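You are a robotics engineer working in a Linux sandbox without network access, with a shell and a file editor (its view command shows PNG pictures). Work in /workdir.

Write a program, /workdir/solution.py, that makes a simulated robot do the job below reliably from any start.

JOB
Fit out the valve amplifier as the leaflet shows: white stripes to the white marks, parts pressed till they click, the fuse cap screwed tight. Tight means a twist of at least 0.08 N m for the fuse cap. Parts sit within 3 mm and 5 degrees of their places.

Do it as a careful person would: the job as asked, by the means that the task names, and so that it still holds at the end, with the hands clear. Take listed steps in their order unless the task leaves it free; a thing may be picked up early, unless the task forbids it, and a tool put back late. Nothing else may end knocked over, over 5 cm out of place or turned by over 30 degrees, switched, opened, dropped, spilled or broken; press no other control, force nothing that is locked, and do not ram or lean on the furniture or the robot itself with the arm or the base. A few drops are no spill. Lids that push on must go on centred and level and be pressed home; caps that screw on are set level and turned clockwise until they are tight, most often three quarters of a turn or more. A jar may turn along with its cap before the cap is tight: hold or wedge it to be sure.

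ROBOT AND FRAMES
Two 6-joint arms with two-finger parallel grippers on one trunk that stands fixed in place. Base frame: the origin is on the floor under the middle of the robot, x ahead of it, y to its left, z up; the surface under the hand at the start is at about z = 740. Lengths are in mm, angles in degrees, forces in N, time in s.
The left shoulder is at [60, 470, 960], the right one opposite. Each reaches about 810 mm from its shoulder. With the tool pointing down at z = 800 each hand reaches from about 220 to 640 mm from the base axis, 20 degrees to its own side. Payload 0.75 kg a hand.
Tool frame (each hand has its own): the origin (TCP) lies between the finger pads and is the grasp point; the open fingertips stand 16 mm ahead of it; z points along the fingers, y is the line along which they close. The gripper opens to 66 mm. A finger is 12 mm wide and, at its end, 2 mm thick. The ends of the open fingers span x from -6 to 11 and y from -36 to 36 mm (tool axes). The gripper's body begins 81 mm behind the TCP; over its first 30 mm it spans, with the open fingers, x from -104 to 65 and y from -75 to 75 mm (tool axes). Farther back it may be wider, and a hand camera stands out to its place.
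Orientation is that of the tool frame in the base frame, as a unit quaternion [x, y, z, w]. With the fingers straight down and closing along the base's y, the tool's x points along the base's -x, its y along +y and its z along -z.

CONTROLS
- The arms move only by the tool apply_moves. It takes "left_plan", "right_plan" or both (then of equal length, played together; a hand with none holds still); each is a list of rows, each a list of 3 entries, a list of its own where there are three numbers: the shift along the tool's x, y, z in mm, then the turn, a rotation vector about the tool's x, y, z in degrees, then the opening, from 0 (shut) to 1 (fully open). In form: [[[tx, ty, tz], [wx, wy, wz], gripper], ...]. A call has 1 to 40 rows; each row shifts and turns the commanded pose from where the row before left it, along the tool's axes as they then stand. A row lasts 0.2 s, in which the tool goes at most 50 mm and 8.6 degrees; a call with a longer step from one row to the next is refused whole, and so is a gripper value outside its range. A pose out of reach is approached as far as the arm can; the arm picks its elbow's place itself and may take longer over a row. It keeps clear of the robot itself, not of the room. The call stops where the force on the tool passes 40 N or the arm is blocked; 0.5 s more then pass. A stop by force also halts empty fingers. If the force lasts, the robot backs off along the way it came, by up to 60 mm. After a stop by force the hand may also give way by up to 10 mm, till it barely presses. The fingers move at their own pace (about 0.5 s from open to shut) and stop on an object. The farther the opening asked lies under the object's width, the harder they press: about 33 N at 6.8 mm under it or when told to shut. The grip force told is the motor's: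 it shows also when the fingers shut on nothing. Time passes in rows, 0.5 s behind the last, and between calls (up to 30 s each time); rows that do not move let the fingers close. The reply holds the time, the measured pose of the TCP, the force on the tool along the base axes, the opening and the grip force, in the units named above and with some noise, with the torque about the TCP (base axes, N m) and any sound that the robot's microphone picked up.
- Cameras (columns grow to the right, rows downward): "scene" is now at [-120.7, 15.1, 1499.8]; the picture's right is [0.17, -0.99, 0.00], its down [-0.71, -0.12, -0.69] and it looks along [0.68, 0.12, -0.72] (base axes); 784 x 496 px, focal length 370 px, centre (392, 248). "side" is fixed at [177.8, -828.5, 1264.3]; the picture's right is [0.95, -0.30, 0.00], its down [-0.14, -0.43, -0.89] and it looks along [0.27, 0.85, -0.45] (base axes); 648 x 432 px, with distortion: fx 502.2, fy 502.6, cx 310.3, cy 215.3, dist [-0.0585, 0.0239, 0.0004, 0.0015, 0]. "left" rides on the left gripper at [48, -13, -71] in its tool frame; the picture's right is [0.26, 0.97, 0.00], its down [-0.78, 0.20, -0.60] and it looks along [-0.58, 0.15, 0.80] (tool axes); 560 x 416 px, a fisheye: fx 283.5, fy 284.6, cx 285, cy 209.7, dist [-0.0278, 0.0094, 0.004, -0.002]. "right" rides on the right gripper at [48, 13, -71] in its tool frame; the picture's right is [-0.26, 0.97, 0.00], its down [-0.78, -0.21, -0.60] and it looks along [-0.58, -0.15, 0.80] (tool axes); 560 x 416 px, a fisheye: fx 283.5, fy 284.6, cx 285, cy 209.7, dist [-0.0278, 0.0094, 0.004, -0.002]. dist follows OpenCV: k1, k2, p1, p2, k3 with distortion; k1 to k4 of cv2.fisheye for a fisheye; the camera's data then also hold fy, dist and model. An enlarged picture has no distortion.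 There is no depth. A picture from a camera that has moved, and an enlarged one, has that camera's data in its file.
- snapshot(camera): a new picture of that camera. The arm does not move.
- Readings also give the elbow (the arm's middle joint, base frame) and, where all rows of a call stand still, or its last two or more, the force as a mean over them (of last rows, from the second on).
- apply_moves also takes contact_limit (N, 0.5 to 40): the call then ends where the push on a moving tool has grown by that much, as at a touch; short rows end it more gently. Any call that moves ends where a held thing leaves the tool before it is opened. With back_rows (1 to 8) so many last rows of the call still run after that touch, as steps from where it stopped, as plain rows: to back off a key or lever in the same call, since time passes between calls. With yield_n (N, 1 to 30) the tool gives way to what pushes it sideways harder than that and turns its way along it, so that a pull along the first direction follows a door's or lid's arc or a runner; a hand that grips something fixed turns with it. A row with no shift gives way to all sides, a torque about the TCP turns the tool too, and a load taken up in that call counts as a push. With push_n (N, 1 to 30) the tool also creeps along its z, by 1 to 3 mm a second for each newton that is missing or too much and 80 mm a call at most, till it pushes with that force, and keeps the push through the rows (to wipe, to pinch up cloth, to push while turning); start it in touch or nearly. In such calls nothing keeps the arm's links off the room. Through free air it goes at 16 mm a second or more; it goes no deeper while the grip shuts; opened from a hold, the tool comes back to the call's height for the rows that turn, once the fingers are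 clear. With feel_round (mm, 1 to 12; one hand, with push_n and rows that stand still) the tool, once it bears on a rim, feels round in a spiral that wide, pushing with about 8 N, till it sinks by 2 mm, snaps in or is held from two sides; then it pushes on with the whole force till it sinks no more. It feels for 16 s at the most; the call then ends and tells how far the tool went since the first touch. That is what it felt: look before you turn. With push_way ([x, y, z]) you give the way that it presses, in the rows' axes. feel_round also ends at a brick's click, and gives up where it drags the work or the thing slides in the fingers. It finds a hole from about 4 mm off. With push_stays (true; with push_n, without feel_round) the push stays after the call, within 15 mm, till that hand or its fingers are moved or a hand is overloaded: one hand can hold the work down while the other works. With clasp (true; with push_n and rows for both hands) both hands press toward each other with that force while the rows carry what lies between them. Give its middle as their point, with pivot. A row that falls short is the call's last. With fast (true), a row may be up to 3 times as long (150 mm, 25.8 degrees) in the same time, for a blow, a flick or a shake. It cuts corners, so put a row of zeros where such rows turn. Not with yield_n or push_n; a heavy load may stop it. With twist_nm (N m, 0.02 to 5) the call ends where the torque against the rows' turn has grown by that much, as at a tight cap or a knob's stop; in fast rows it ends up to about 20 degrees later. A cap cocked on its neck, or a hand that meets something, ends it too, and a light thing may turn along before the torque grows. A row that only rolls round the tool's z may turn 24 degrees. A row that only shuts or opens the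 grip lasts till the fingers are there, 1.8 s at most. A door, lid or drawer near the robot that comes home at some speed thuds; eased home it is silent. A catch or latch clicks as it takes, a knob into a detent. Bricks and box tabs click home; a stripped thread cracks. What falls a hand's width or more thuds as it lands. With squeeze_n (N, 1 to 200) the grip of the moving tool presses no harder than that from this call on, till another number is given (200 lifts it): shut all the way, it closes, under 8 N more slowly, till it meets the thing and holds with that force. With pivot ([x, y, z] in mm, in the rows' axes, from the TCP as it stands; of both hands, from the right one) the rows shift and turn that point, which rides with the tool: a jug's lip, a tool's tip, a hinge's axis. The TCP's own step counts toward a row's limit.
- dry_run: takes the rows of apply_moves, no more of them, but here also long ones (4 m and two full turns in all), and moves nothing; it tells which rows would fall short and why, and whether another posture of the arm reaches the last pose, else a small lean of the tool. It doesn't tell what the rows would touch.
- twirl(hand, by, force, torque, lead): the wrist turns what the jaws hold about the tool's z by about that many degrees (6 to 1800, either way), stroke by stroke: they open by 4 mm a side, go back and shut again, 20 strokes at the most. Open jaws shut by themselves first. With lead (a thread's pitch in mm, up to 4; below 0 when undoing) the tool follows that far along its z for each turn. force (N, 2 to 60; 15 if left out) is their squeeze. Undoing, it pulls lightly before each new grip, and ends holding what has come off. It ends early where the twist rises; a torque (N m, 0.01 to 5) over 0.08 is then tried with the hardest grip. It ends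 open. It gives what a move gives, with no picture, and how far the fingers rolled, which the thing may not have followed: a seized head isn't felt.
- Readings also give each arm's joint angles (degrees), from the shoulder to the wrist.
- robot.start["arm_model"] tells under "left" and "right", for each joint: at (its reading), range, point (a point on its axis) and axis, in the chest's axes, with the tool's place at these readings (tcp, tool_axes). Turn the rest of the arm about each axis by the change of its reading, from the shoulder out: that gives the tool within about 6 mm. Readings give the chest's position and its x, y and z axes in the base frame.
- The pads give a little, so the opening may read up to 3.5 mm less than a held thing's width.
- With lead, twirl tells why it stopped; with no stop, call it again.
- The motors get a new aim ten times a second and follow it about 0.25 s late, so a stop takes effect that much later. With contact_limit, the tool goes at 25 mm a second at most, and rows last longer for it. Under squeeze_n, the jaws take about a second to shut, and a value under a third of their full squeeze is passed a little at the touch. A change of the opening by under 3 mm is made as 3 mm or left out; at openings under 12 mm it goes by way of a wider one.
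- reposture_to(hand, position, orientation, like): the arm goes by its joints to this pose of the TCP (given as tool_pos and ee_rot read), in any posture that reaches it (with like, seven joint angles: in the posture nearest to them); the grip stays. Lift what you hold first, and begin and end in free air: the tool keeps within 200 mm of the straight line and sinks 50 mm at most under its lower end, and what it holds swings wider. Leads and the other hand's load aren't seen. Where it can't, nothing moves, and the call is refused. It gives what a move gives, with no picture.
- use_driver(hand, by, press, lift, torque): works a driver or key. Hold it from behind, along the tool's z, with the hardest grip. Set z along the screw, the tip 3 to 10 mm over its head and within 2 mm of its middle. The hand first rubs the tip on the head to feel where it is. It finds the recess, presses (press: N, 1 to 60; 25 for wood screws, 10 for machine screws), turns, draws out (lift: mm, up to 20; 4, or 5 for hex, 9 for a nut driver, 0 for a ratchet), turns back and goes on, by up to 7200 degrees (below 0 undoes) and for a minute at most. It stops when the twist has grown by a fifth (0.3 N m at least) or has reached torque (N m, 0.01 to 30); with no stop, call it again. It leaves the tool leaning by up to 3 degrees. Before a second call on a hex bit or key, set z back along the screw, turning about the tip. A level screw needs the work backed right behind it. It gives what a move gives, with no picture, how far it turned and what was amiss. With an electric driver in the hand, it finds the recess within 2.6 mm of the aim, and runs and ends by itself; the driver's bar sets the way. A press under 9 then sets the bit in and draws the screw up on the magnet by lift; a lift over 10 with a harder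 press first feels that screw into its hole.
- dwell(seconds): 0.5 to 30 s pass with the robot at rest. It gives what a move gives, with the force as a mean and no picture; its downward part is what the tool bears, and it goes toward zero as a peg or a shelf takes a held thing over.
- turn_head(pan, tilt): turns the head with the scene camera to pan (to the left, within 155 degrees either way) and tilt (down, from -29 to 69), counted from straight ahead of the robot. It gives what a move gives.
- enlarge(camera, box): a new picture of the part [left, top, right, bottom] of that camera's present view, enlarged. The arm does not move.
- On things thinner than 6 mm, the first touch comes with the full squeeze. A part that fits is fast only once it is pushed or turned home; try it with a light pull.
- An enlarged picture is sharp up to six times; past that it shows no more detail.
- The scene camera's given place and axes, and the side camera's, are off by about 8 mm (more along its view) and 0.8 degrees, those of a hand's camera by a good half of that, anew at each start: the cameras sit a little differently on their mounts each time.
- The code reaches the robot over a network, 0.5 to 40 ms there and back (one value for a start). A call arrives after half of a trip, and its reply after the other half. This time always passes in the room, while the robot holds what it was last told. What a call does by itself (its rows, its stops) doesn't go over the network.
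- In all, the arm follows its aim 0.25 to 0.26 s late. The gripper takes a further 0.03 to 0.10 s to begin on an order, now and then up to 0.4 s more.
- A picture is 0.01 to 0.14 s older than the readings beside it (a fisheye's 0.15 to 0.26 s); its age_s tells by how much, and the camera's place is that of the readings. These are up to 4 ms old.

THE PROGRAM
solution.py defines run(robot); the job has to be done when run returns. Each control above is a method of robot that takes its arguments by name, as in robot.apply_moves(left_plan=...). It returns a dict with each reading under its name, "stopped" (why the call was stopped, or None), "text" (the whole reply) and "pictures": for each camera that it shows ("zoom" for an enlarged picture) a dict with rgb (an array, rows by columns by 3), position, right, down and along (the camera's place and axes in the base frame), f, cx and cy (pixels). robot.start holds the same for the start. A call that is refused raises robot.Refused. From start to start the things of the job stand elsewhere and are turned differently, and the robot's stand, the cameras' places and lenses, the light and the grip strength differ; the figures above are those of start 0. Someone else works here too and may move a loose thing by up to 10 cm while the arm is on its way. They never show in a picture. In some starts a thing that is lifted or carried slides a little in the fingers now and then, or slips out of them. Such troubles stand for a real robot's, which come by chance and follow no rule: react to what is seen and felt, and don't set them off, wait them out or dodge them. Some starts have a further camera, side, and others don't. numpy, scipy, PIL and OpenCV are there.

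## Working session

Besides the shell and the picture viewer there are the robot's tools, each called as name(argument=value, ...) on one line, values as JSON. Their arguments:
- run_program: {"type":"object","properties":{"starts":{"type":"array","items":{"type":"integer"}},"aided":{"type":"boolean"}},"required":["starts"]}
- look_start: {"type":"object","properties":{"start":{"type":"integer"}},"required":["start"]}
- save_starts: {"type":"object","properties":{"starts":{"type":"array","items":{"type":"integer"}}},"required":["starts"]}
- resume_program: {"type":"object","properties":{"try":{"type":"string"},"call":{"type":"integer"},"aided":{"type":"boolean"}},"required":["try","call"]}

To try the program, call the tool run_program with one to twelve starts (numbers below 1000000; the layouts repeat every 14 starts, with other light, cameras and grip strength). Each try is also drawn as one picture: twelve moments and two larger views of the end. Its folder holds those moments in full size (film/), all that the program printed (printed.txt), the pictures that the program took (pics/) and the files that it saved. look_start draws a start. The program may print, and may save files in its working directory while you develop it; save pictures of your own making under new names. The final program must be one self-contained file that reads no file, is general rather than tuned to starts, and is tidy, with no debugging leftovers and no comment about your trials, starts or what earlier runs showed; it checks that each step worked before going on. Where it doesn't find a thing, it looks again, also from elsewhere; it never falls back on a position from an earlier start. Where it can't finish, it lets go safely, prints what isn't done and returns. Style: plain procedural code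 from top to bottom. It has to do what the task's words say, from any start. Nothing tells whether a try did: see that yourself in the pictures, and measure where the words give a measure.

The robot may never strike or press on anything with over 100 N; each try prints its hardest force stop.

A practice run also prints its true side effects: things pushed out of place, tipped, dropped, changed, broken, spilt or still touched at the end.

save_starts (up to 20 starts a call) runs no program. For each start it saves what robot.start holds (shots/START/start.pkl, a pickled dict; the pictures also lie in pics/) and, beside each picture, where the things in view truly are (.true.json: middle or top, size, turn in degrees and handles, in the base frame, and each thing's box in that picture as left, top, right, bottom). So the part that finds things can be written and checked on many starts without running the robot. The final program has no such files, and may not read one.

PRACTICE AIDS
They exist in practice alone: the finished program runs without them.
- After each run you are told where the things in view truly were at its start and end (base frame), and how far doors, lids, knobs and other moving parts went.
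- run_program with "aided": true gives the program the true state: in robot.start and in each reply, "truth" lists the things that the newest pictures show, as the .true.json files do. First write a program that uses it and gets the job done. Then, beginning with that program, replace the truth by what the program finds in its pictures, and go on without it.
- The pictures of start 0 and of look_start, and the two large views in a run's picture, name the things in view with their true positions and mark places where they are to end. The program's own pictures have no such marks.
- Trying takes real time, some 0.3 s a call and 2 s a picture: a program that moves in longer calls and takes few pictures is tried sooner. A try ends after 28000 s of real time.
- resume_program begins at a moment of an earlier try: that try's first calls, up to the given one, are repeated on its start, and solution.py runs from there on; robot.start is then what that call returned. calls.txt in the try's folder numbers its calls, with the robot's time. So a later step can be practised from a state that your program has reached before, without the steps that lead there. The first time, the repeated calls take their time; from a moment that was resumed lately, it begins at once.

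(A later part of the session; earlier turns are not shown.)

```bash
cd /workdir; wc -l src/*.py dev/*.py; cat src/10_geo.py src/15_arm.py src/20_fit.py
```

```text
   186 src/10_geo.py
    78 src/15_arm.py
   221 src/20_fit.py
    60 src/30_models.py
   125 src/32_parts.py
    33 src/35_hand.py
   150 src/40_move.py
    89 src/45_look.py
   226 src/50_find.py
   128 src/55_room.py
   266 src/60_plan.py
   143 src/65_start.py
   101 src/70_slide.py
   294 src/75_pick.py
   248 src/80_fit.py
    98 src/90_run.py
     7 dev/all.py
    63 dev/dv.py
    27 dev/e1.py
    21 dev/e2.py
    24 dev/e3.py
    33 dev/e4.py
    18 dev/e5.py
    22 dev/e6.py
    23 dev/e7.py
    39 dev/kin.py
    35 dev/lib0.py
    66 dev/mock.py
    13 dev/mont.py
    53 dev/mv0.py
    48 dev/mv1.py
    15 dev/off.py
     8 dev/sub.py
    13 dev/sum.py
    25 dev/sv.py
    60 dev/tr.py
   110 dev/wrap.py
    68 dev/x0.py
    46 dev/x1.py
    14 dev/y1.py
    20 dev/y2.py
     9 dev/y3.py
    20 dev/z1.py
  3346 total
"""Fit out the valve amplifier with two arms, as its leaflet shows."""
import itertools

import cv2
import numpy as np
from scipy.linalg import expm
from scipy.ndimage import gaussian_filter1d, maximum_filter1d
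from scipy.optimize import least_squares
from scipy.spatial import ConvexHull
from scipy.spatial.transform import Rotation

# ---------------------------------------------------------------------------------------------
# Poses (4 x 4 matrices; millimetres and degrees) and convex solids
# ---------------------------------------------------------------------------------------------
X, Y, Z = np.eye(3)
norm, inv = np.linalg.norm, np.linalg.inv


class Record:
    """A bundle of named values."""

    def __init__(self, **values):
        vars(self).update(values)


def unit(v):
    v = np.asarray(v, float)
    return v / np.maximum(norm(v, axis=-1, keepdims=True), 1e-9)


def wrap(a):
    return (a + 180) % 360 - 180


def sin(a):
    return np.sin(np.radians(a))


def cos(a):
    return np.cos(np.radians(a))


def atan2(y, x):
    return np.degrees(np.arctan2(y, x))


def acos(value):
    return np.degrees(np.arccos(np.clip(value, -1, 1)))


def angle(a, b):
    return acos(unit(a) @ unit(b))


def shift(x=0., y=0., z=0.):
    return np.array([[1., 0, 0, x], [0, 1, 0, y], [0, 0, 1, z], [0, 0, 0, 1]])


def rx(a):
    c, s = cos(a), sin(a)
    return np.array([[1, 0, 0, 0], [0, c, -s, 0], [0, s, c, 0], [0, 0, 0, 1.]])


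def ry(a):
    c, s = cos(a), sin(a)
    return np.array([[c, 0, s, 0], [0, 1, 0, 0], [-s, 0, c, 0], [0, 0, 0, 1.]])


def rz(a):
    c, s = cos(a), sin(a)
    return np.array([[c, -s, 0, 0], [s, c, 0, 0], [0, 0, 1, 0], [0, 0, 0, 1.]])


def frame(position, axes=np.eye(3)):
    T = np.eye(4)
    T[:3, :3], T[:3, 3] = axes, position
    return T


def along(position, z, x_hint):
    """The pose with this z axis whose x axis is nearest to the hint."""
    y = unit(np.cross(z, x_hint))
    return frame(position, np.column_stack([np.cross(y, unit(z)), y, unit(z)]))


def carry(T, points):
    """The points moved by T, or by each of an array of poses."""
    if T.ndim > 2:
        return points @ np.swapaxes(T[..., :3, :3], -1, -2) + T[..., None, :3, 3]
    return np.asarray(points, float) @ T[:3, :3].T + T[:3, 3]


def turn_of(T):
    return np.degrees(Rotation.from_matrix(T[:3, :3]).as_rotvec())


def turned(rotation_vector, position=(0, 0, 0)):
    return frame(position, Rotation.from_rotvec(np.radians(rotation_vector)).as_matrix())


def heading(v):
    return atan2(v[1], v[0])


def between(A, B, share):
    T = A @ turned(turn_of(inv(A) @ B) * share)
    T[:3, 3] = A[:3, 3] + share * (B[:3, 3] - A[:3, 3])
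    return T


def screw(twist):
    v, w = twist[:3], twist[3:]
    return expm(np.array([[0, -w[2], w[1], v[0]], [w[2], 0, -w[0], v[1]], [-w[1], w[0], 0, v[2]], [0, 0, 0, 0]]))


def freedom(T, slide, swing):
    """Twists (rows) that shift along and turn about the axes of T by so much each."""
    rows = [np.r_[T[:3, i] * s, 0, 0, 0] for i, s in enumerate(slide) if s]
    spins = [T[:3, i] * np.radians(s) for i, s in enumerate(swing) if s]
    return np.array(rows + [np.r_[np.cross(T[:3, 3], w), w] for w in spins]).reshape(-1, 6)


def ring_points(radius, z, count=16, centre=(0, 0)):
    a = np.arange(count) * 360 / count
    return np.column_stack([centre[0] + radius * cos(a), centre[1] + radius * sin(a), np.full(count, float(z))])


def hull(points):
    """A convex solid: its corners and its faces' planes (rows n, d with n . x + d <= 0 inside)."""
    points = np.asarray(points, float)
    planes = np.unique(np.round(ConvexHull(points).equations, 5), axis=0)
    middle = (points.min(0) + points.max(0)) / 2
    return Record(points=points, planes=planes, middle=middle, reach=norm(points - middle, axis=1).max())


def block(xs, ys, zs):
    return hull(list(itertools.product(xs, ys, zs)))


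def drum(radius, z0, z1, centre=(0, 0), top_radius=None):
    return hull(np.vstack([ring_points(radius, z0, 16, centre), ring_points(top_radius or radius, z1, 16, centre)]))


def placed(T, solids):
    back = inv(T)
    return [Record(points=carry(T, s.points), planes=s.planes @ back, middle=carry(T, s.middle), reach=s.reach)
            for s in solids]


def depth_outside(solid, points):
    return (points @ solid.planes[:, :3].T + solid.planes[:, 3]).max(-1)


def gap(points, solids):
    """No more than the distance from the solids to the nearest of the points (of each set of them)."""
    return np.min([depth_outside(solid, points).min(-1) for solid in solids], 0)


def skin(solid, step):
    """Points all over a solid's surface, about a step apart."""
    low, high = solid.points.min(0), solid.points.max(0)
    grid = np.array(list(itertools.product(*[np.linspace(a, b, int((b - a) / step) + 2) for a, b in zip(low, high)])))
    depth = depth_outside(solid, grid)
    return np.vstack([solid.points, grid[(depth < 0.1) & (depth > -0.6 * step)]])


def hidden(points, eye, solids, grow=-0.4):
    """Which of the points the solids (grown by so much) hide from the eye."""
    covered = np.zeros(len(points), bool)
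    if not len(points):
        return covered
    middle = points.mean(0)
    extent, way = norm(points - middle, axis=1).max(), eye - middle
    for solid in solids:
        nearest = middle + way * np.clip((solid.middle - middle) @ way / (way @ way), 0, 1)
        if norm(solid.middle - nearest) > solid.reach + extent + 1:
            continue
        at_point = points @ solid.planes[:, :3].T + solid.planes[:, 3] - grow
        at_eye = solid.planes[:, :3] @ eye + solid.planes[:, 3] - grow
        slope = at_eye - at_point
        cross = -at_point / np.where(np.abs(slope) < 1e-9, 1e-9, slope)
        enter = np.where(slope < 0, cross, 0).max(1)
        leave = np.where(slope >= 0, cross, 1).min(1)
        covered |= np.maximum(enter, 0) < np.minimum(leave, 1)
    return covered


# ---------------------------------------------------------------------------------------------
# The arms: waist, shoulder, elbow, forearm roll, wrist pitch, wrist roll
# ---------------------------------------------------------------------------------------------
HANDS = ("left", "right")
OTHER = {"left": "right", "right": "left"}
SIDE = {"left": -1, "right": 1}
SHOULDER = {"left": np.array([60., 470, 960]), "right": np.array([60., -470, 960])}
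UPPER_ARM, ELBOW_OFFSET, FOREARM, WRIST = 305.85, 11.23, 300., 199.7
LOWEST = np.array([-175., -104, 2, -175, 4, -175])
HIGHEST = np.array([175., 70, 178, 175, 126, 175])
STIFFNESS = np.array([0.75, 4.6, 4.0, 0.17, 0.65, 0.18])     # N m a degree
OPENING = 66.
DOWN = ry(180)
arms = {hand: Record(offsets=np.zeros(7)) for hand in HANDS}


def links(hand, q):
    """The frames of the six joints (each turns about its z, y, y, x, y, x) and of the tool."""
    s = SIDE[hand]
    waist = shift(*SHOULDER[hand]) @ rz(s * q[0])
    upper = waist @ ry(q[1] + ELBOW_OFFSET)
    fore = upper @ shift(z=UPPER_ARM) @ ry(q[2] - ELBOW_OFFSET - 90)
    rolled = fore @ shift(FOREARM) @ rx(s * q[3])
    pitched = rolled @ ry(q[4])
    last = pitched @ rx(s * q[5])
    return [waist, upper, fore, rolled, pitched, last, last @ shift(WRIST) @ ry(90)]


def forward(hand, q):
    return links(hand, q)[-1]


def posture(hand, T, slack=4.):
    """The joint angles that reach T (or each of an array of poses); NaN where they would come
    within the slack (millimetres, degrees) of the arm's limits."""
    wrist = T[..., :3, 3] - WRIST * T[..., :3, 2] - SHOULDER[hand]
    far, waist = norm(wrist, axis=-1), atan2(wrist[..., 1], wrist[..., 0])
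    bend = acos((far ** 2 - UPPER_ARM ** 2 - FOREARM ** 2) / (2 * UPPER_ARM * FOREARM))
    rise = 90 - acos(wrist[..., 2] / far) + atan2(FOREARM * sin(bend), UPPER_ARM + FOREARM * cos(bend))
    ahead = np.stack([cos(waist) * cos(bend - rise), sin(waist) * cos(bend - rise), -sin(bend - rise)], -1)
    left = np.stack([-sin(waist), cos(waist), 0 * waist], -1)
    M = np.stack([ahead, left, np.cross(ahead, left)], -2) @ T[..., :3, :3]
    q = np.stack([SIDE[hand] * waist, 90 - rise - ELBOW_OFFSET, bend + ELBOW_OFFSET,
                  SIDE[hand] * atan2(M[..., 1, 2], -M[..., 2, 2]), acos(M[..., 0, 2]),
                  SIDE[hand] * atan2(M[..., 0, 1], -M[..., 0, 0])], -1)
    motors, margins = q - arms[hand].offsets[:6], slack * np.array([1, 0.3, 1, 1, 1, 1])
    good = (far < UPPER_ARM + FOREARM - slack) & ((motors > LOWEST + margins) & (motors < HIGHEST - margins)).all(-1)
    return np.where(good[..., None], q, np.nan)


def strain(q):
    """How awkward a posture is: 0 when easy, infinite when out of reach."""
    beyond = (np.maximum(q - [90, 60, 150, 100, 108, 150], 0) / [30, 10, 10, 40, 10, 15]
              + np.maximum([-90, -70, 46, -100, 30, -150] - q, 0) / [30, 10, 16, 40, 12, 15])
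    return np.nan_to_num((beyond ** 2).sum(-1), nan=np.inf)


def jacobian(hand, q, point=(0, 0, 0)):
    """Rows, one a joint: how a point of the tool moves (metres a radian) and how the tool turns."""
    frames = links(hand, q)
    axes = np.array([F[:3, i] for F, i in zip(frames, (2, 1, 1, 0, 1, 0))])
    axes[[0, 3, 5]] *= SIDE[hand]
    levers = carry(frames[-1], point) - np.array([F[:3, 3] for F in frames[:6]])
    return np.hstack([np.cross(axes, levers) / 1000, axes])


def shoulder_load(hand, q):
    """The torque (N m) of the arm's weight about the shoulder."""
    frames = links(hand, q)
    return sum(weight * carry(inv(frames[0]), frames[i][:3, 3])[0] for i, weight in ((2, 7.9), (4, 7.5), (6, 3))) / 1000


def lead(hand, q, way):
    """How far the motors' aims have to be ahead for the joints to move in these ways (+1, -1)."""
    load = shoulder_load(hand, q)
    sag = jacobian(hand, q, (-17, 0, -100))[:, 2] * [0, 0, 1.25, 5, 2, 16] - [0, 0.16 * load, 0, 0, 0, 0]
    return sag + way * np.array([0.13, 0.17 + 0.085 * load, 0.35, 0.16, 0.17, 0.13])

# ---------------------------------------------------------------------------------------------
# Fitting outline models to pictures
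# An outline is an array of rows: point (3), tangent (3), a vector towards the brighter side (3;
# zero where either side may be brighter) and a weight.
# ---------------------------------------------------------------------------------------------
def view_of(picture, camera):
    """A picture without distortion, made ready for fitting; camera is its pose."""
    rgb = cv2.GaussianBlur(np.asarray(picture["rgb"], np.float32), (0, 0), 0.9)
    light = np.log(rgb + 20)
    slopes = [cv2.Sobel(light, cv2.CV_32F, dx, 1 - dx, scale=1 / 8) for dx in (1, 0)]
    grain = np.percentile(np.abs(slopes[0]), 40)
    return Record(raw=picture["rgb"], rgb=rgb, slopes=slopes, camera=camera, f=picture["f"], size=np.array(rgb.shape[1::-1]),
                  centre=np.array([picture["cx"], picture["cy"]]) - 0.5, faint=0.012 + 4 * grain,
                  maps={}, covers=[], free=np.ones(rgb.shape[:2], np.float32))


def project(view, points):
    q = carry(inv(view.camera), points)
    return view.f * q[..., :2] / np.maximum(q[..., 2:], 1) + view.centre


def sight(view, pixel):
    pixel = np.asarray(pixel, float)
    flat = (pixel - view.centre) / view.f
    return unit(np.concatenate([flat, np.ones(flat.shape[:-1] + (1,))], -1)) @ view.camera[:3, :3].T


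def on_level(view, pixel, z):
    ray = sight(view, pixel)
    return view.camera[:3, 3] + ray * ((z - view.camera[2, 3]) / ray[..., 2:])


def inside(view, pixels, border=3):
    return ((pixels >= border) & (pixels < view.size - border)).all(-1)


def sample(image, pixels):
    pixels = np.asarray(pixels, np.float32)
    grid = pixels.reshape(len(pixels), -1, 2)
    values = cv2.remap(image, grid, None, cv2.INTER_LINEAR, borderMode=cv2.BORDER_REPLICATE)
    return values.reshape(pixels.shape[:-1] + image.shape[2:])


def line_edge(a, b, bright=(0, 0, 0), weight=1., step=3.):
    a, b = np.asarray(a, float), np.asarray(b, float)
    count = max(1, round(norm(b - a) / step))
    rows = np.tile(np.r_[a, unit(b - a), bright, weight], (count, 1))
    rows[:, :3] += np.outer((np.arange(count) + 0.5) / count, b - a)
    return rows


def round_edge(centre, radius, outside=0, upward=0, weight=1., step=3.):
    """A level circle; outside and upward (1, 0 or -1) tell which side of it is brighter."""
    count = max(8, round(2 * np.pi * radius / step))
    out = ring_points(1, 0, count)
    return np.column_stack([centre + radius * out, np.cross(Z, out), outside * out + upward * Z,
                            np.full(count, weight)])


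def flank_edges(eye, centre, low, high, outside=0, weight=1., step=3.):
    """The two outlines of an upright cone's flank between low and high, each (radius, z)."""
    (r0, z0), (r1, z1) = low, high
    to_eye = eye - [centre[0], centre[1], z0]
    share = (r0 + to_eye[2] * (r1 - r0) / (z1 - z0)) / max(norm(to_eye[:2]), 1e-6)
    if abs(share) >= 0.98:
        return np.zeros((0, 10))
    rows = []
    for side in (-1, 1):
        a = heading(to_eye) + side * np.degrees(np.arccos(share))
        out = np.array([cos(a), sin(a), 0])
        rows.append(line_edge(np.r_[centre[:2], z0] + r0 * out, np.r_[centre[:2], z1] + r1 * out,
                              outside * out, weight, step))
    return np.vstack(rows)


def trace(view, outline, T, twists):
    """The outline's visible points in the picture, with their normals and how the twists move them."""
    eye = view.camera[:3, 3]
    rows = outline(carry(inv(T), eye))
    points = carry(T, rows[:, :3])
    pixels = project(view, points)
    seen = inside(view, pixels) & ((points - eye) @ view.camera[:3, 2] > 15)
    seen[seen] = ~hidden(points[seen], eye, view.covers, 0.8)
    if view.free is not None and len(rows):
        seen &= sample(view.free, pixels) > 0.5
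    rows, points, pixels = rows[seen], points[seen], pixels[seen]
    tangent = project(view, points + 0.1 * rows[:, 3:6] @ T[:3, :3].T) - pixels
    normal = unit(tangent) @ [[0, 1], [-1, 0]]
    side = ((project(view, points + 0.1 * rows[:, 6:9] @ T[:3, :3].T) - pixels) * normal).sum(1)
    signed = np.abs(side) > 1e-3
    normal[signed & (side < 0)] *= -1
    moved = points + 0.01 * (twists[:, None, :3] + np.cross(twists[:, None, 3:], points))
    flow = (project(view, moved) - pixels) / 0.01
    squeezed = norm(tangent, axis=1) * norm(points - eye, axis=1) / (0.1 * view.f)
    return Record(pixels=pixels, normal=normal, signed=signed, flow=flow, rows=rows,
                  weight=rows[:, 9] * np.clip(squeezed, 0.1, 1))


def edge_strength(view, across, lengthwise, signed):
    """0 to 1: how clearly the colour steps across an edge, given the slopes across and along it."""
    step = np.where(signed, 1.4 * across @ np.float32([0.25, 0.55, 0.2]), norm(across, axis=-1) / 1.6)
    step = np.maximum(step - 0.6 * norm(lengthwise, axis=-1), 0)
    return step, step ** 2 / (step ** 2 + view.faint ** 2)


def edge_maps(view, cell):
    """Edge strength in cells of so many pixels, for 12 signed and 6 unsigned directions."""
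    if cell not in view.maps:
        if "fine" not in view.maps:
            gx, gy = view.slopes
            luminance = np.float32([0.25, 0.55, 0.2]) * 1.4
            view.maps["fine"] = fine = [None] * 18
            for k in range(6):
                c, s = np.float32(cos(30 * k)), np.float32(sin(30 * k))
                across, lengthwise = gx * c + gy * s, gy * c - gx * s
                spoil = 0.45 * np.sqrt(cv2.transform(lengthwise ** 2, np.ones((1, 3))))
                step = cv2.transform(across, luminance[None])
                colour = np.sqrt(cv2.transform(across ** 2, np.ones((1, 3)))) / 1.6
                for index, value in ((k, step), (k + 6, -step), (k + 12, colour)):
                    value = np.maximum(value - spoil, 0) ** 2
                    fine[index] = value / (value + np.float32(view.faint ** 2))
        maps = []
        for fine in view.maps["fine"]:
            near = cv2.dilate(cv2.blur(fine, (2, 2)), np.ones((cell + 1, cell + 1), np.uint8))
            near = cv2.blur(near, (cell + 1, cell + 1))[cell // 2::cell, cell // 2::cell]
            maps.append(np.pad(near - 0.6 * cv2.blur(near, (9, 9)), 1))
        view.maps[cell] = np.array(maps)
    return view.maps[cell]


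def edge_layers(traced):
    direction = np.round(atan2(traced.normal[:, 1], traced.normal[:, 0]) / 30).astype(int)
    return np.where(traced.signed, direction % 12, 12 + direction % 6)


def rough_scores(view, traced, offsets, cell):
    """How well the traced outline lies on edges for each row of offsets (amounts of its twists)."""
    maps = edge_maps(view, cell)
    pixels = traced.pixels + np.tensordot(offsets, traced.flow, 1)
    cells = np.clip((pixels / cell + 1).astype(int), 0, np.array(maps.shape[:0:-1]) - 1)
    return maps[edge_layers(traced), cells[..., 1], cells[..., 0]] @ traced.weight


def rough_guesses(views, outline, T, twists, count):
    """The likeliest poses on a grid over the twists' range, as amounts of the twists."""
    traces = [trace(view, outline, T, twists) for view in views]
    flow = np.concatenate([t.flow.reshape(len(twists), -1) for t in traces], 1)
    if flow.shape[1] < 20:
        return [np.zeros(len(twists))]
    modes, spans, _ = np.linalg.svd(flow / np.sqrt(flow.shape[1] / 2), full_matrices=False)
    for cell in (3, 4, 6, 8, 12, 16, 24):
        steps = np.floor(2.6 * spans / cell + 0.3).astype(int)
        if np.prod(2. * steps + 1) < 20000:
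            break
    grid = np.array(list(itertools.product(*[np.arange(-n, n + 1) for n in steps])))
    offsets = grid * cell / np.maximum(spans, 1e-6) @ modes.T
    near = norm(offsets, axis=1) < 3.2
    grid, offsets = grid[near], offsets[near]
    total = sum(t.weight.sum() for t in traces)
    score = sum(rough_scores(v, t, offsets, cell) for v, t in zip(views, traces)) / total
    score -= 0.004 * (offsets ** 2).sum(1)
    guesses = []
    for _ in range(count):
        best = score.argmax()
        if score[best] > -9:
            guesses.append((offsets[best], cell))
        score[np.abs(grid - grid[best]).max(1) <= 1] = -10
    return guesses


def edge_candidates(view, traced, reach):
    """For each point, the offsets along its normal of the four clearest edges, and their strengths."""
    n = traced.normal[:, None, None]
    t = n @ [[0, 1], [-1, 0]]
    offsets = np.arange(-reach - 1, reach + 2.)
    pixels = traced.pixels[:, None, None] + offsets[:, None, None] * n + np.array([-1.5, 0, 1.5])[:, None] * t
    gx, gy = (sample(slope, pixels).mean(2) for slope in view.slopes)
    step, strength = edge_strength(view, gx * n[..., 0] + gy * n[..., 1], gx * t[..., 0] + gy * t[..., 1],
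                                   traced.signed[:, None])
    left, middle, right = step[:, :-2], step[:, 1:-1], step[:, 2:]
    peak = np.where((middle > left) & (middle >= right), strength[:, 1:-1], 0)
    exact = offsets[1:-1] + np.clip(0.5 * (right - left) / np.maximum(2 * middle - left - right, 1e-9), -0.5, 0.5)
    order = np.argsort(-peak * (1 - 0.3 * np.abs(exact) / reach), axis=1)[:, :4]
    return np.take_along_axis(exact, order, 1), np.take_along_axis(peak, order, 1)


def settle(views, outline, T0, twists, amounts, blur, sharp):
    """Pull the outline onto the nearest edges, ever more narrowly."""
    found = Record(pose=screw(amounts @ twists) @ T0, score=0., support=0., amounts=amounts,
                   spread=np.eye(len(twists)))
    for width in [w for w in (8, 5, 3, 2) if sharp < w <= blur] + [sharp, sharp]:
        traces = [(v, trace(v, outline, found.pose, twists)) for v in views]
        traces = [(v, t) for v, t in traces if len(t.weight)]
        if sum(len(t.weight) for _, t in traces) < 8:
            return found
        candidates = [edge_candidates(v, t, int(2.5 * width + 2)) for v, t in traces]
        offset, strength = (np.vstack([c[i] for c in candidates]) for i in (0, 1))
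        slope = np.vstack([np.einsum("kni,ni->nk", t.flow, t.normal) for _, t in traces])
        weight = np.concatenate([t.weight for _, t in traces])
        change = np.zeros(len(twists))
        for _ in range(4):
            belief = strength * np.exp(-0.5 * ((offset - (slope @ change)[:, None]) / width) ** 2)
            share = belief / (belief.sum(1, keepdims=True) + 0.15) * weight[:, None] / (3 * width ** 2)
            information = (slope.T * share.sum(1)) @ slope + np.eye(len(twists))
            change = np.linalg.solve(information, slope.T @ (share * offset).sum(1) - found.amounts)
        amounts = found.amounts + change
        support = belief.max(1) @ weight
        found = Record(pose=screw(amounts @ twists) @ T0, score=support / weight.sum(), support=support,
                       amounts=amounts, spread=np.linalg.inv(information))
    return found


def fit(views, outline, T, twists, tries=3, sharp=1.2):
    """The pose near T, within the twists' range, at which the outline best matches the pictures."""
    starts = [(np.zeros(len(twists)), 3)]
    if tries:
        starts += [g for g in rough_guesses(views, outline, T, twists, tries) if isinstance(g, tuple)]
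    results = [settle(views, outline, T, twists, amounts, max(cell, 3), sharp) for amounts, cell in starts]
    return max(results, key=lambda r: r.support * (1 - 0.006 * r.amounts @ r.amounts))
```

```bash
cd /workdir; cat src/30_models.py src/32_parts.py src/35_hand.py
```

```text
# ---------------------------------------------------------------------------------------------
# The chassis. Its frame: the middle of the red deck, x to the right and y to the back as the
# leaflet shows it, z up.
# ---------------------------------------------------------------------------------------------
TABLE, MAT, LYING, DECK = 740., 748., 760., 788.
LARGE_PINS = np.array([(0, -6.5), (8, 0), (-8, 0), (0, 9.5)])
SMALL_PINS = 0.7 * LARGE_PINS
SOCKETS = [(-105, -18, 14, 12.7, SMALL_PINS), (105, -18, 14, 12.7, SMALL_PINS), (-40, -12, 17, 17, LARGE_PINS),
           (40, -12, 17, 17, LARGE_PINS), (-30, 60, 17, 17, LARGE_PINS)]     # x, y, radius, height, holes
CLAMPS = [(25, 62), (73, 62)]
SHAFTS = [(-75, -70), (0, -70), (75, -70)]
FUSE_HOLDER = (118, 62)
TRANSFORMER = (-105, 52)
LETTERS = [(-46.9, [-87.35, -5.6, 0.15, 4.5, 7.05, 12.45, 15.1, 58.2, 62.55, 69.75, 76.25, 83.5, 89.5],
            [(-87, -84), (-72, -70), (-66, -64), (-12, -9), (15, 19), (56, 66), (70, 79), (89, 94)],
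            [(-87, -84), (-72, -70), (-66, -64), (-12, -9), (-6, -2), (15, 19), (70, 79), (83, 94)]),
           (41.7, [106.75, 112.5, 116.85, 125.8], [(106, 111), (125, 130)], [(113, 116), (125, 130)])]
CHASSIS_SOLIDS = ([block((-140, 140), (-98, 98), (-48, 0)), block((-130, -80), (22, 82), (0, 40)),
                   block((-123, -87), (30, 74), (40, 51)), drum(9, 0, 20, FUSE_HOLDER)]
                  + [block((s * 140, s * 152), (-100, 100), (-48, 4)) for s in (-1, 1)]
                  + [drum(r, 0, h, (x, y)) for x, y, r, h, _ in SOCKETS]
                  + [drum(3.2, 0, 16, c) for c in SHAFTS] + [drum(19, 0, 12, c) for c in CLAMPS])


def deck_edges():
    rows = []
    for x, y, radius, height, holes in SOCKETS:
        rows.append(round_edge((x, y, height), radius, -1))
        rows += [round_edge((x + a, y + b, height), 1.6 + radius / 20, 1, weight=0.6) for a, b in holes[:3]]
    marks = [(x, y - 22, 1.3) for x, y, *_ in SOCKETS] + [(x, y - 22, 0.85) for x, y in SHAFTS]
    for x, y, half in marks:
        for s in (-1, 1):
            rows.append(line_edge((x + s * half, y - 3, 0), (x + s * half, y + 3, 0), -s * X, 1.5, 1.5))
            rows.append(line_edge((x - 0.4, y + s * 3.6, 0), (x + 0.4, y + s * 3.6, 0), -s * Y, 1.5, 0.4))
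    for y, stems, tops, bottoms in LETTERS:
        rows += [line_edge((x + s * 0.72, y - 1.5, 0), (x + s * 0.72, y + 2.5, 0), -s * X, 0.5, 2)
                 for x in stems for s in (-1, 1)]
        rows += [line_edge((a, y + s * 3.35, 0), (b, y + s * 3.35, 0), -s * Y, 1, 2)
                 for s, spans in ((1, tops), (-1, bottoms)) for a, b in spans]
    rows += [round_edge((x, y, 12), radius, weight=0.6) for x, y in CLAMPS for radius in (16.1, 18.9)]
    rows += [round_edge((x, y, 16), 2.2, weight=0.5) for x, y in SHAFTS]
    for s in (-1, 1):
        rows.append(line_edge((-138, s * 97.8, -0.2), (138, s * 97.8, -0.2), weight=0.5, step=5))
        rows.append(line_edge((s * 139.9, -95, 0), (s * 139.9, 95, 0), -s * X, 0.4, 5))
        rows.append(line_edge((-105 + s * 25.1, 24, 0), (-105 + s * 25.1, 80, 0), s * X, 0.7))
        rows.append(line_edge((-128, 52 + s * 30.1, 0), (-82, 52 + s * 30.1, 0), s * Y, 0.7))
    return np.vstack(rows)


DECK_EDGES = deck_edges()


def chassis_outline(eye):
    rows = [DECK_EDGES, round_edge((*FUSE_HOLDER, 20), 8.9, weight=0.6, step=2),
            round_edge((*FUSE_HOLDER, 0), 9.05, 1, step=2), flank_edges(eye, FUSE_HOLDER, (9, 1), (9, 19), 1, step=2)]
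    rows += [flank_edges(eye, (x, y), (r, 3), (r, h), -1, 0.6) for x, y, r, h, _ in SOCKETS[2:]]
    rows = np.vstack(rows)
    return rows[~hidden(rows[:, :3], eye, CHASSIS_SOLIDS[:-2])]



# ---------------------------------------------------------------------------------------------
# The parts. A part's frame: the middle of its foot, z up its axis, its white stripe towards -y.
# ---------------------------------------------------------------------------------------------
def end_edge(eye, radius, z, upward, outside, rim=1., crease=0., step=2.5):
    """The edge of a drum's upper (1) or lower (-1) end: where it is the outline, and where a crease."""
    rows = round_edge((0, 0, z), radius, step=step)
    near = (rows[:, :2] * (eye - rows[:, :3])[:, :2]).sum(1) > 0
    face_seen = (eye[2] - z) * upward > 0
    outline = near != face_seen
    rows[outline, 6:9] = outside * (Z * upward + (unit(rows[outline, :3] * [1, 1, 0]) if face_seen else 0))
    rows[:, 9] = np.where(outline, rim, crease * face_seen)
    return rows[rows[:, 9] > 0]


def drum_edges(eye, radius, z0, z1, outside=0, weight=1., creases=(0, 0), bevel=0.):
    return [flank_edges(eye, (0, 0), (radius, z0 + 1), (radius, z1 - 1), outside, weight, 2.5),
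            end_edge(eye, radius - bevel, z0, -1, outside, weight, creases[0]),
            end_edge(eye, radius - bevel, z1, 1, outside, weight, creases[1])]


def band_edges(eye, radius, z0, z1, step=2.5):
    rows = np.vstack([round_edge((0, 0, z), radius, 0, upward, 1.5, step) for z, upward in ((z0, 1), (z1, -1))])
    return rows[(unit(rows[:, :2]) * unit(eye - rows[:, :3])[:, :2]).sum(1) > 0.25]


def valve_outline(kind, eye):
    (radius, _), (_, neck), *glass = kind.profile
    rows = drum_edges(eye, radius, 0, neck, int(kind.colour == "dark"), 1.5, bevel=0.4)
    rows += [flank_edges(eye, (0, 0), a, b, 0, 0.8, 2.5) for a, b in zip(glass, glass[1:])]
    rows.append(end_edge(eye, *glass[-1], 1, 0, 0.5))
    rows += [round_edge((0, 0, z), kind.mica[0], weight=0.3, step=2.5) for z in kind.mica[1:]]
    return rows


def capacitor_outline(kind, eye):
    return drum_edges(eye, kind.radius, 0, kind.height, bevel=0.8) + [band_edges(eye, kind.radius, 8, 11)]


def screen_outline(kind, eye):
    return drum_edges(eye, kind.radius, 0, kind.height, creases=(1, 1))


def knob_outline(kind, eye):
    return [*drum_edges(eye, kind.radius - 0.3, 0, kind.height, int(kind.colour == "dark")),
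            end_edge(eye, kind.radius - 0.8, kind.height, 1, 0, 0, 0.7)]


def fuse_outline(kind, eye):
    return [flank_edges(eye, (0, 0), (2.8, 7.5), (2.8, 24.5), -1, 1, 1.5), band_edges(eye, 3, 7, 25, 1),
            *[flank_edges(eye, (0, 0), (3, z), (3, z + 7), 0, 1, 1.5) for z in (0, 25)],
            end_edge(eye, 3, 32, 1, 0, 1, 1, 1), end_edge(eye, 3, 0, -1, 0, 1, 1, 1)]


def cover_outline(kind, eye):
    half, middle, rows = np.array([29, 35, kind.height / 2]), Z * kind.height / 2, []
    for axis, a, b in ((0, 1, 2), (1, 2, 0), (2, 0, 1)):
        for sa, sb in itertools.product((-1, 1), repeat=2):
            u, v, w = np.eye(3)[a] * sa, np.eye(3)[b] * sb, np.eye(3)[axis]
            corner = middle + half * (u + v)
            faces = [n for n in (u, v) if (eye - corner) @ n > 0]
            if faces:
                outward = faces[0] * (half @ np.abs(faces[0])) - half * (u + v)
                rows.append(line_edge(corner - w * (half - 2), corner + w * (half - 2),
                                      -outward * (len(faces) == 1), 1 if len(faces) == 1 else 0.4))
    return rows


def part_kind(name, profile, colour, edges, paint, pins=0, mica=None):
    """profile: the radius at rising heights; paint: rows of colour, height from, height to, half width."""
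    radius, height = max(r for r, _ in profile), profile[-1][1]
    kind = Record(name=name, profile=profile, colour=colour, paint=paint, pins=pins, mica=mica,
                  radius=radius, height=height)
    kind.outline = lambda eye: np.vstack(edges(kind, eye))
    kind.solids = [hull(np.vstack([ring_points(r, z, 12) for r, z in profile]))]
    kind.solids += [drum(0.72 * profile[0][0], -pins, 0)] if pins else []
    return kind


def drum_kind(name, radius, height, colour, edges, more_paint=()):
    return part_kind(name, [(radius, 0), (radius, height)], colour, edges,
                     [(colour, 3, height - 3, 0.7 * radius), *more_paint])


LARGE = part_kind("large valve", [(15, 0), (15, 22), (13.4, 23), (21, 62), (19.7, 72.5), (13.3, 84), (12.6, 93),
                                  (8, 98.5), (4, 100)], "dark", valve_outline,
                  [("dark", 3, 19, 10), ("glass", 38, 72, 4)], 14, (11, 33.3, 78.3))
BROWN = part_kind("brown-based valve", [(15, 0), (15, 22), (14.4, 23), (14.4, 69), (11.6, 76), (6, 79.5)], "rust",
                  valve_outline, [("rust", 3, 19, 10), ("glass", 37, 61, 4)], 14, (11, 34, 62.8))
SMALL = part_kind("small valve", [(10.4, 0), (10.4, 16), (10.2, 17), (10.2, 47.5), (8.7, 53), (4, 56)], "dark",
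                  valve_outline, [("dark", 2, 14, 7), ("glass", 29, 42, 3)], 10, (7.8, 27.5, 44))
CAPACITOR = drum_kind("capacitor", 15, 60, "blue", capacitor_outline)
SCREEN = drum_kind("screen", 18, 76, "grey", screen_outline, [("shaded", 12, 64, 9)])
GREY_KNOB = drum_kind("grey knob", 12.5, 18, "grey", knob_outline, [("mark", 18, 18, 1)])
BLACK_KNOB = drum_kind("black knob", 17, 18, "dark", knob_outline, [("mark", 18, 18, 1)])
CAP = drum_kind("fuse cap", 13, 25, "yellow", knob_outline)
FUSE = part_kind("fuse", [(3, 0), (3, 32)], "grey", fuse_outline, [("grey", 13, 23, 1)])
COVER = drum_kind("transformer cover", 29, 56, "dark", cover_outline)
COVER.solids = [block((-29, 29), (-35, 35), (0, 56))]
for _kind in (LARGE, BROWN, SMALL, CAPACITOR, SCREEN, GREY_KNOB, BLACK_KNOB, CAP, FUSE, COVER):
    _kind.points = np.vstack([skin(solid, 12) for solid in _kind.solids])
LONG, KNOBS = [LARGE, BROWN, SMALL, SCREEN, CAPACITOR], [BLACK_KNOB, GREY_KNOB]
SEARCH_ORDER = [COVER, CAPACITOR, CAP, BLACK_KNOB, BROWN, LARGE, SCREEN, SMALL, GREY_KNOB, FUSE]

STANDS = [(90.5, y, 18.2, 12.6, 16) for y in (-80, 0, 80)] + [(-4.2, y, 13.2, 8.7, 12) for y in (-70, 70)]
FUSE_STAND = [(-4.2, 85, 8.2, 4.4, 10)]     # x, y, outer and inner radius, height
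RIM = 4
TRAY_SOLIDS = [block((-160, 160), (-140, 140), (-8, 0))] + [
    solid for s in (-1, 1) for solid in (block((s * 154, s * 160), (-140, 140), (0, RIM)),
                                         block((-160, 160), (s * 134, s * 140), (0, RIM)))]


def stand_edges(x, y, outer, inner, height, step=3.):
    return np.vstack([round_edge((x, y, height), radius, outside, 0, 2, step) for radius, outside in ((outer, -1), (inner, 1))])


def tray_edges(stands):
    """In the frame of the middle of a tray's mat, with x along its longer sides."""
    rows = [stand_edges(*stand) for stand in stands]
    for s, (inset, brighter) in itertools.product((-1, 1), ((0, -1), (6, 1))):
        x, y = s * (160 - inset), s * (140 - inset)
        rows += [line_edge((x, -130, RIM), (x, 130, RIM), s * brighter * X, step=8),
                 line_edge((-150, y, RIM), (150, y, RIM), s * brighter * Y, step=8)]
    return np.vstack(rows)


# ---------------------------------------------------------------------------------------------
# The hand, in the tool frame
# ---------------------------------------------------------------------------------------------
MOUNT = {"left": turned([-31.14, -23.95, 72.41], [48, -12.7, -71]),
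         "right": turned([-25.69, -33.34, 100.74], [48, 12.7, -71])}
FINGER = np.array([(16.5, -1, 9, 0, 1.5), (0, -6.8, 12.5, 1.5, 7), (-26, -16, 18, 4, 17.5),
                   (-42, -22, 25, 4, 26), (-72, -26, 26, 3, 26)])           # z, x from, x to, y from, y to
PAD, TIP = np.array([3.5, 0, 8]), np.array([4, 0, 16.5])
PALM = {hand: [block((-24, 24), (-75, 75), (-96, -72)), block((-28, 25), (-21, 21), (-135, -96)),
               block((-108, -28), (-23, 23), (-138, -96)), drum(35, -200, -135),
               block((40, 66), (SIDE[hand] * 13 - 13, SIDE[hand] * 13 + 13), (-90, -64))] for hand in HANDS}
FINGER_SOLIDS = {s: [hull([(x, s * y, row[0]) for row in rows for x in row[1:3] for y in row[3:]])
                     for rows in (FINGER[:3], FINGER[2:])] for s in (-1, 1)}


def finger_solids(width):
    return [solid for s, solids in FINGER_SOLIDS.items() for solid in placed(shift(y=s * width / 2), solids)]


def finger_edges(width):
    """The fingers' outlines as the hand's own camera sees them."""
    rows = []
    for s in (-1, 1):
        edges = [((9.45, 1.5, 14), (14.6, 11, -10), (0, 1, 1), 1)]
        if width > 18:
            edges += [((-1.9, 0.16, 14), (-15.85, 3.9, -26), (-1, -0.3, 0), 1),
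                      ((-1, 0.25, 16.1), (7, -0.45, 17.2), (0, -1, 1), 2)]
        for a, b, bright, weight in edges:
            a, b = (np.array([a, b]) + [0, width / 2, 0]) * [1, s, 1]
            rows.append(line_edge(a, b, np.multiply(bright, [1, s, 1]), weight, 1.5))
    return np.vstack(rows)
```

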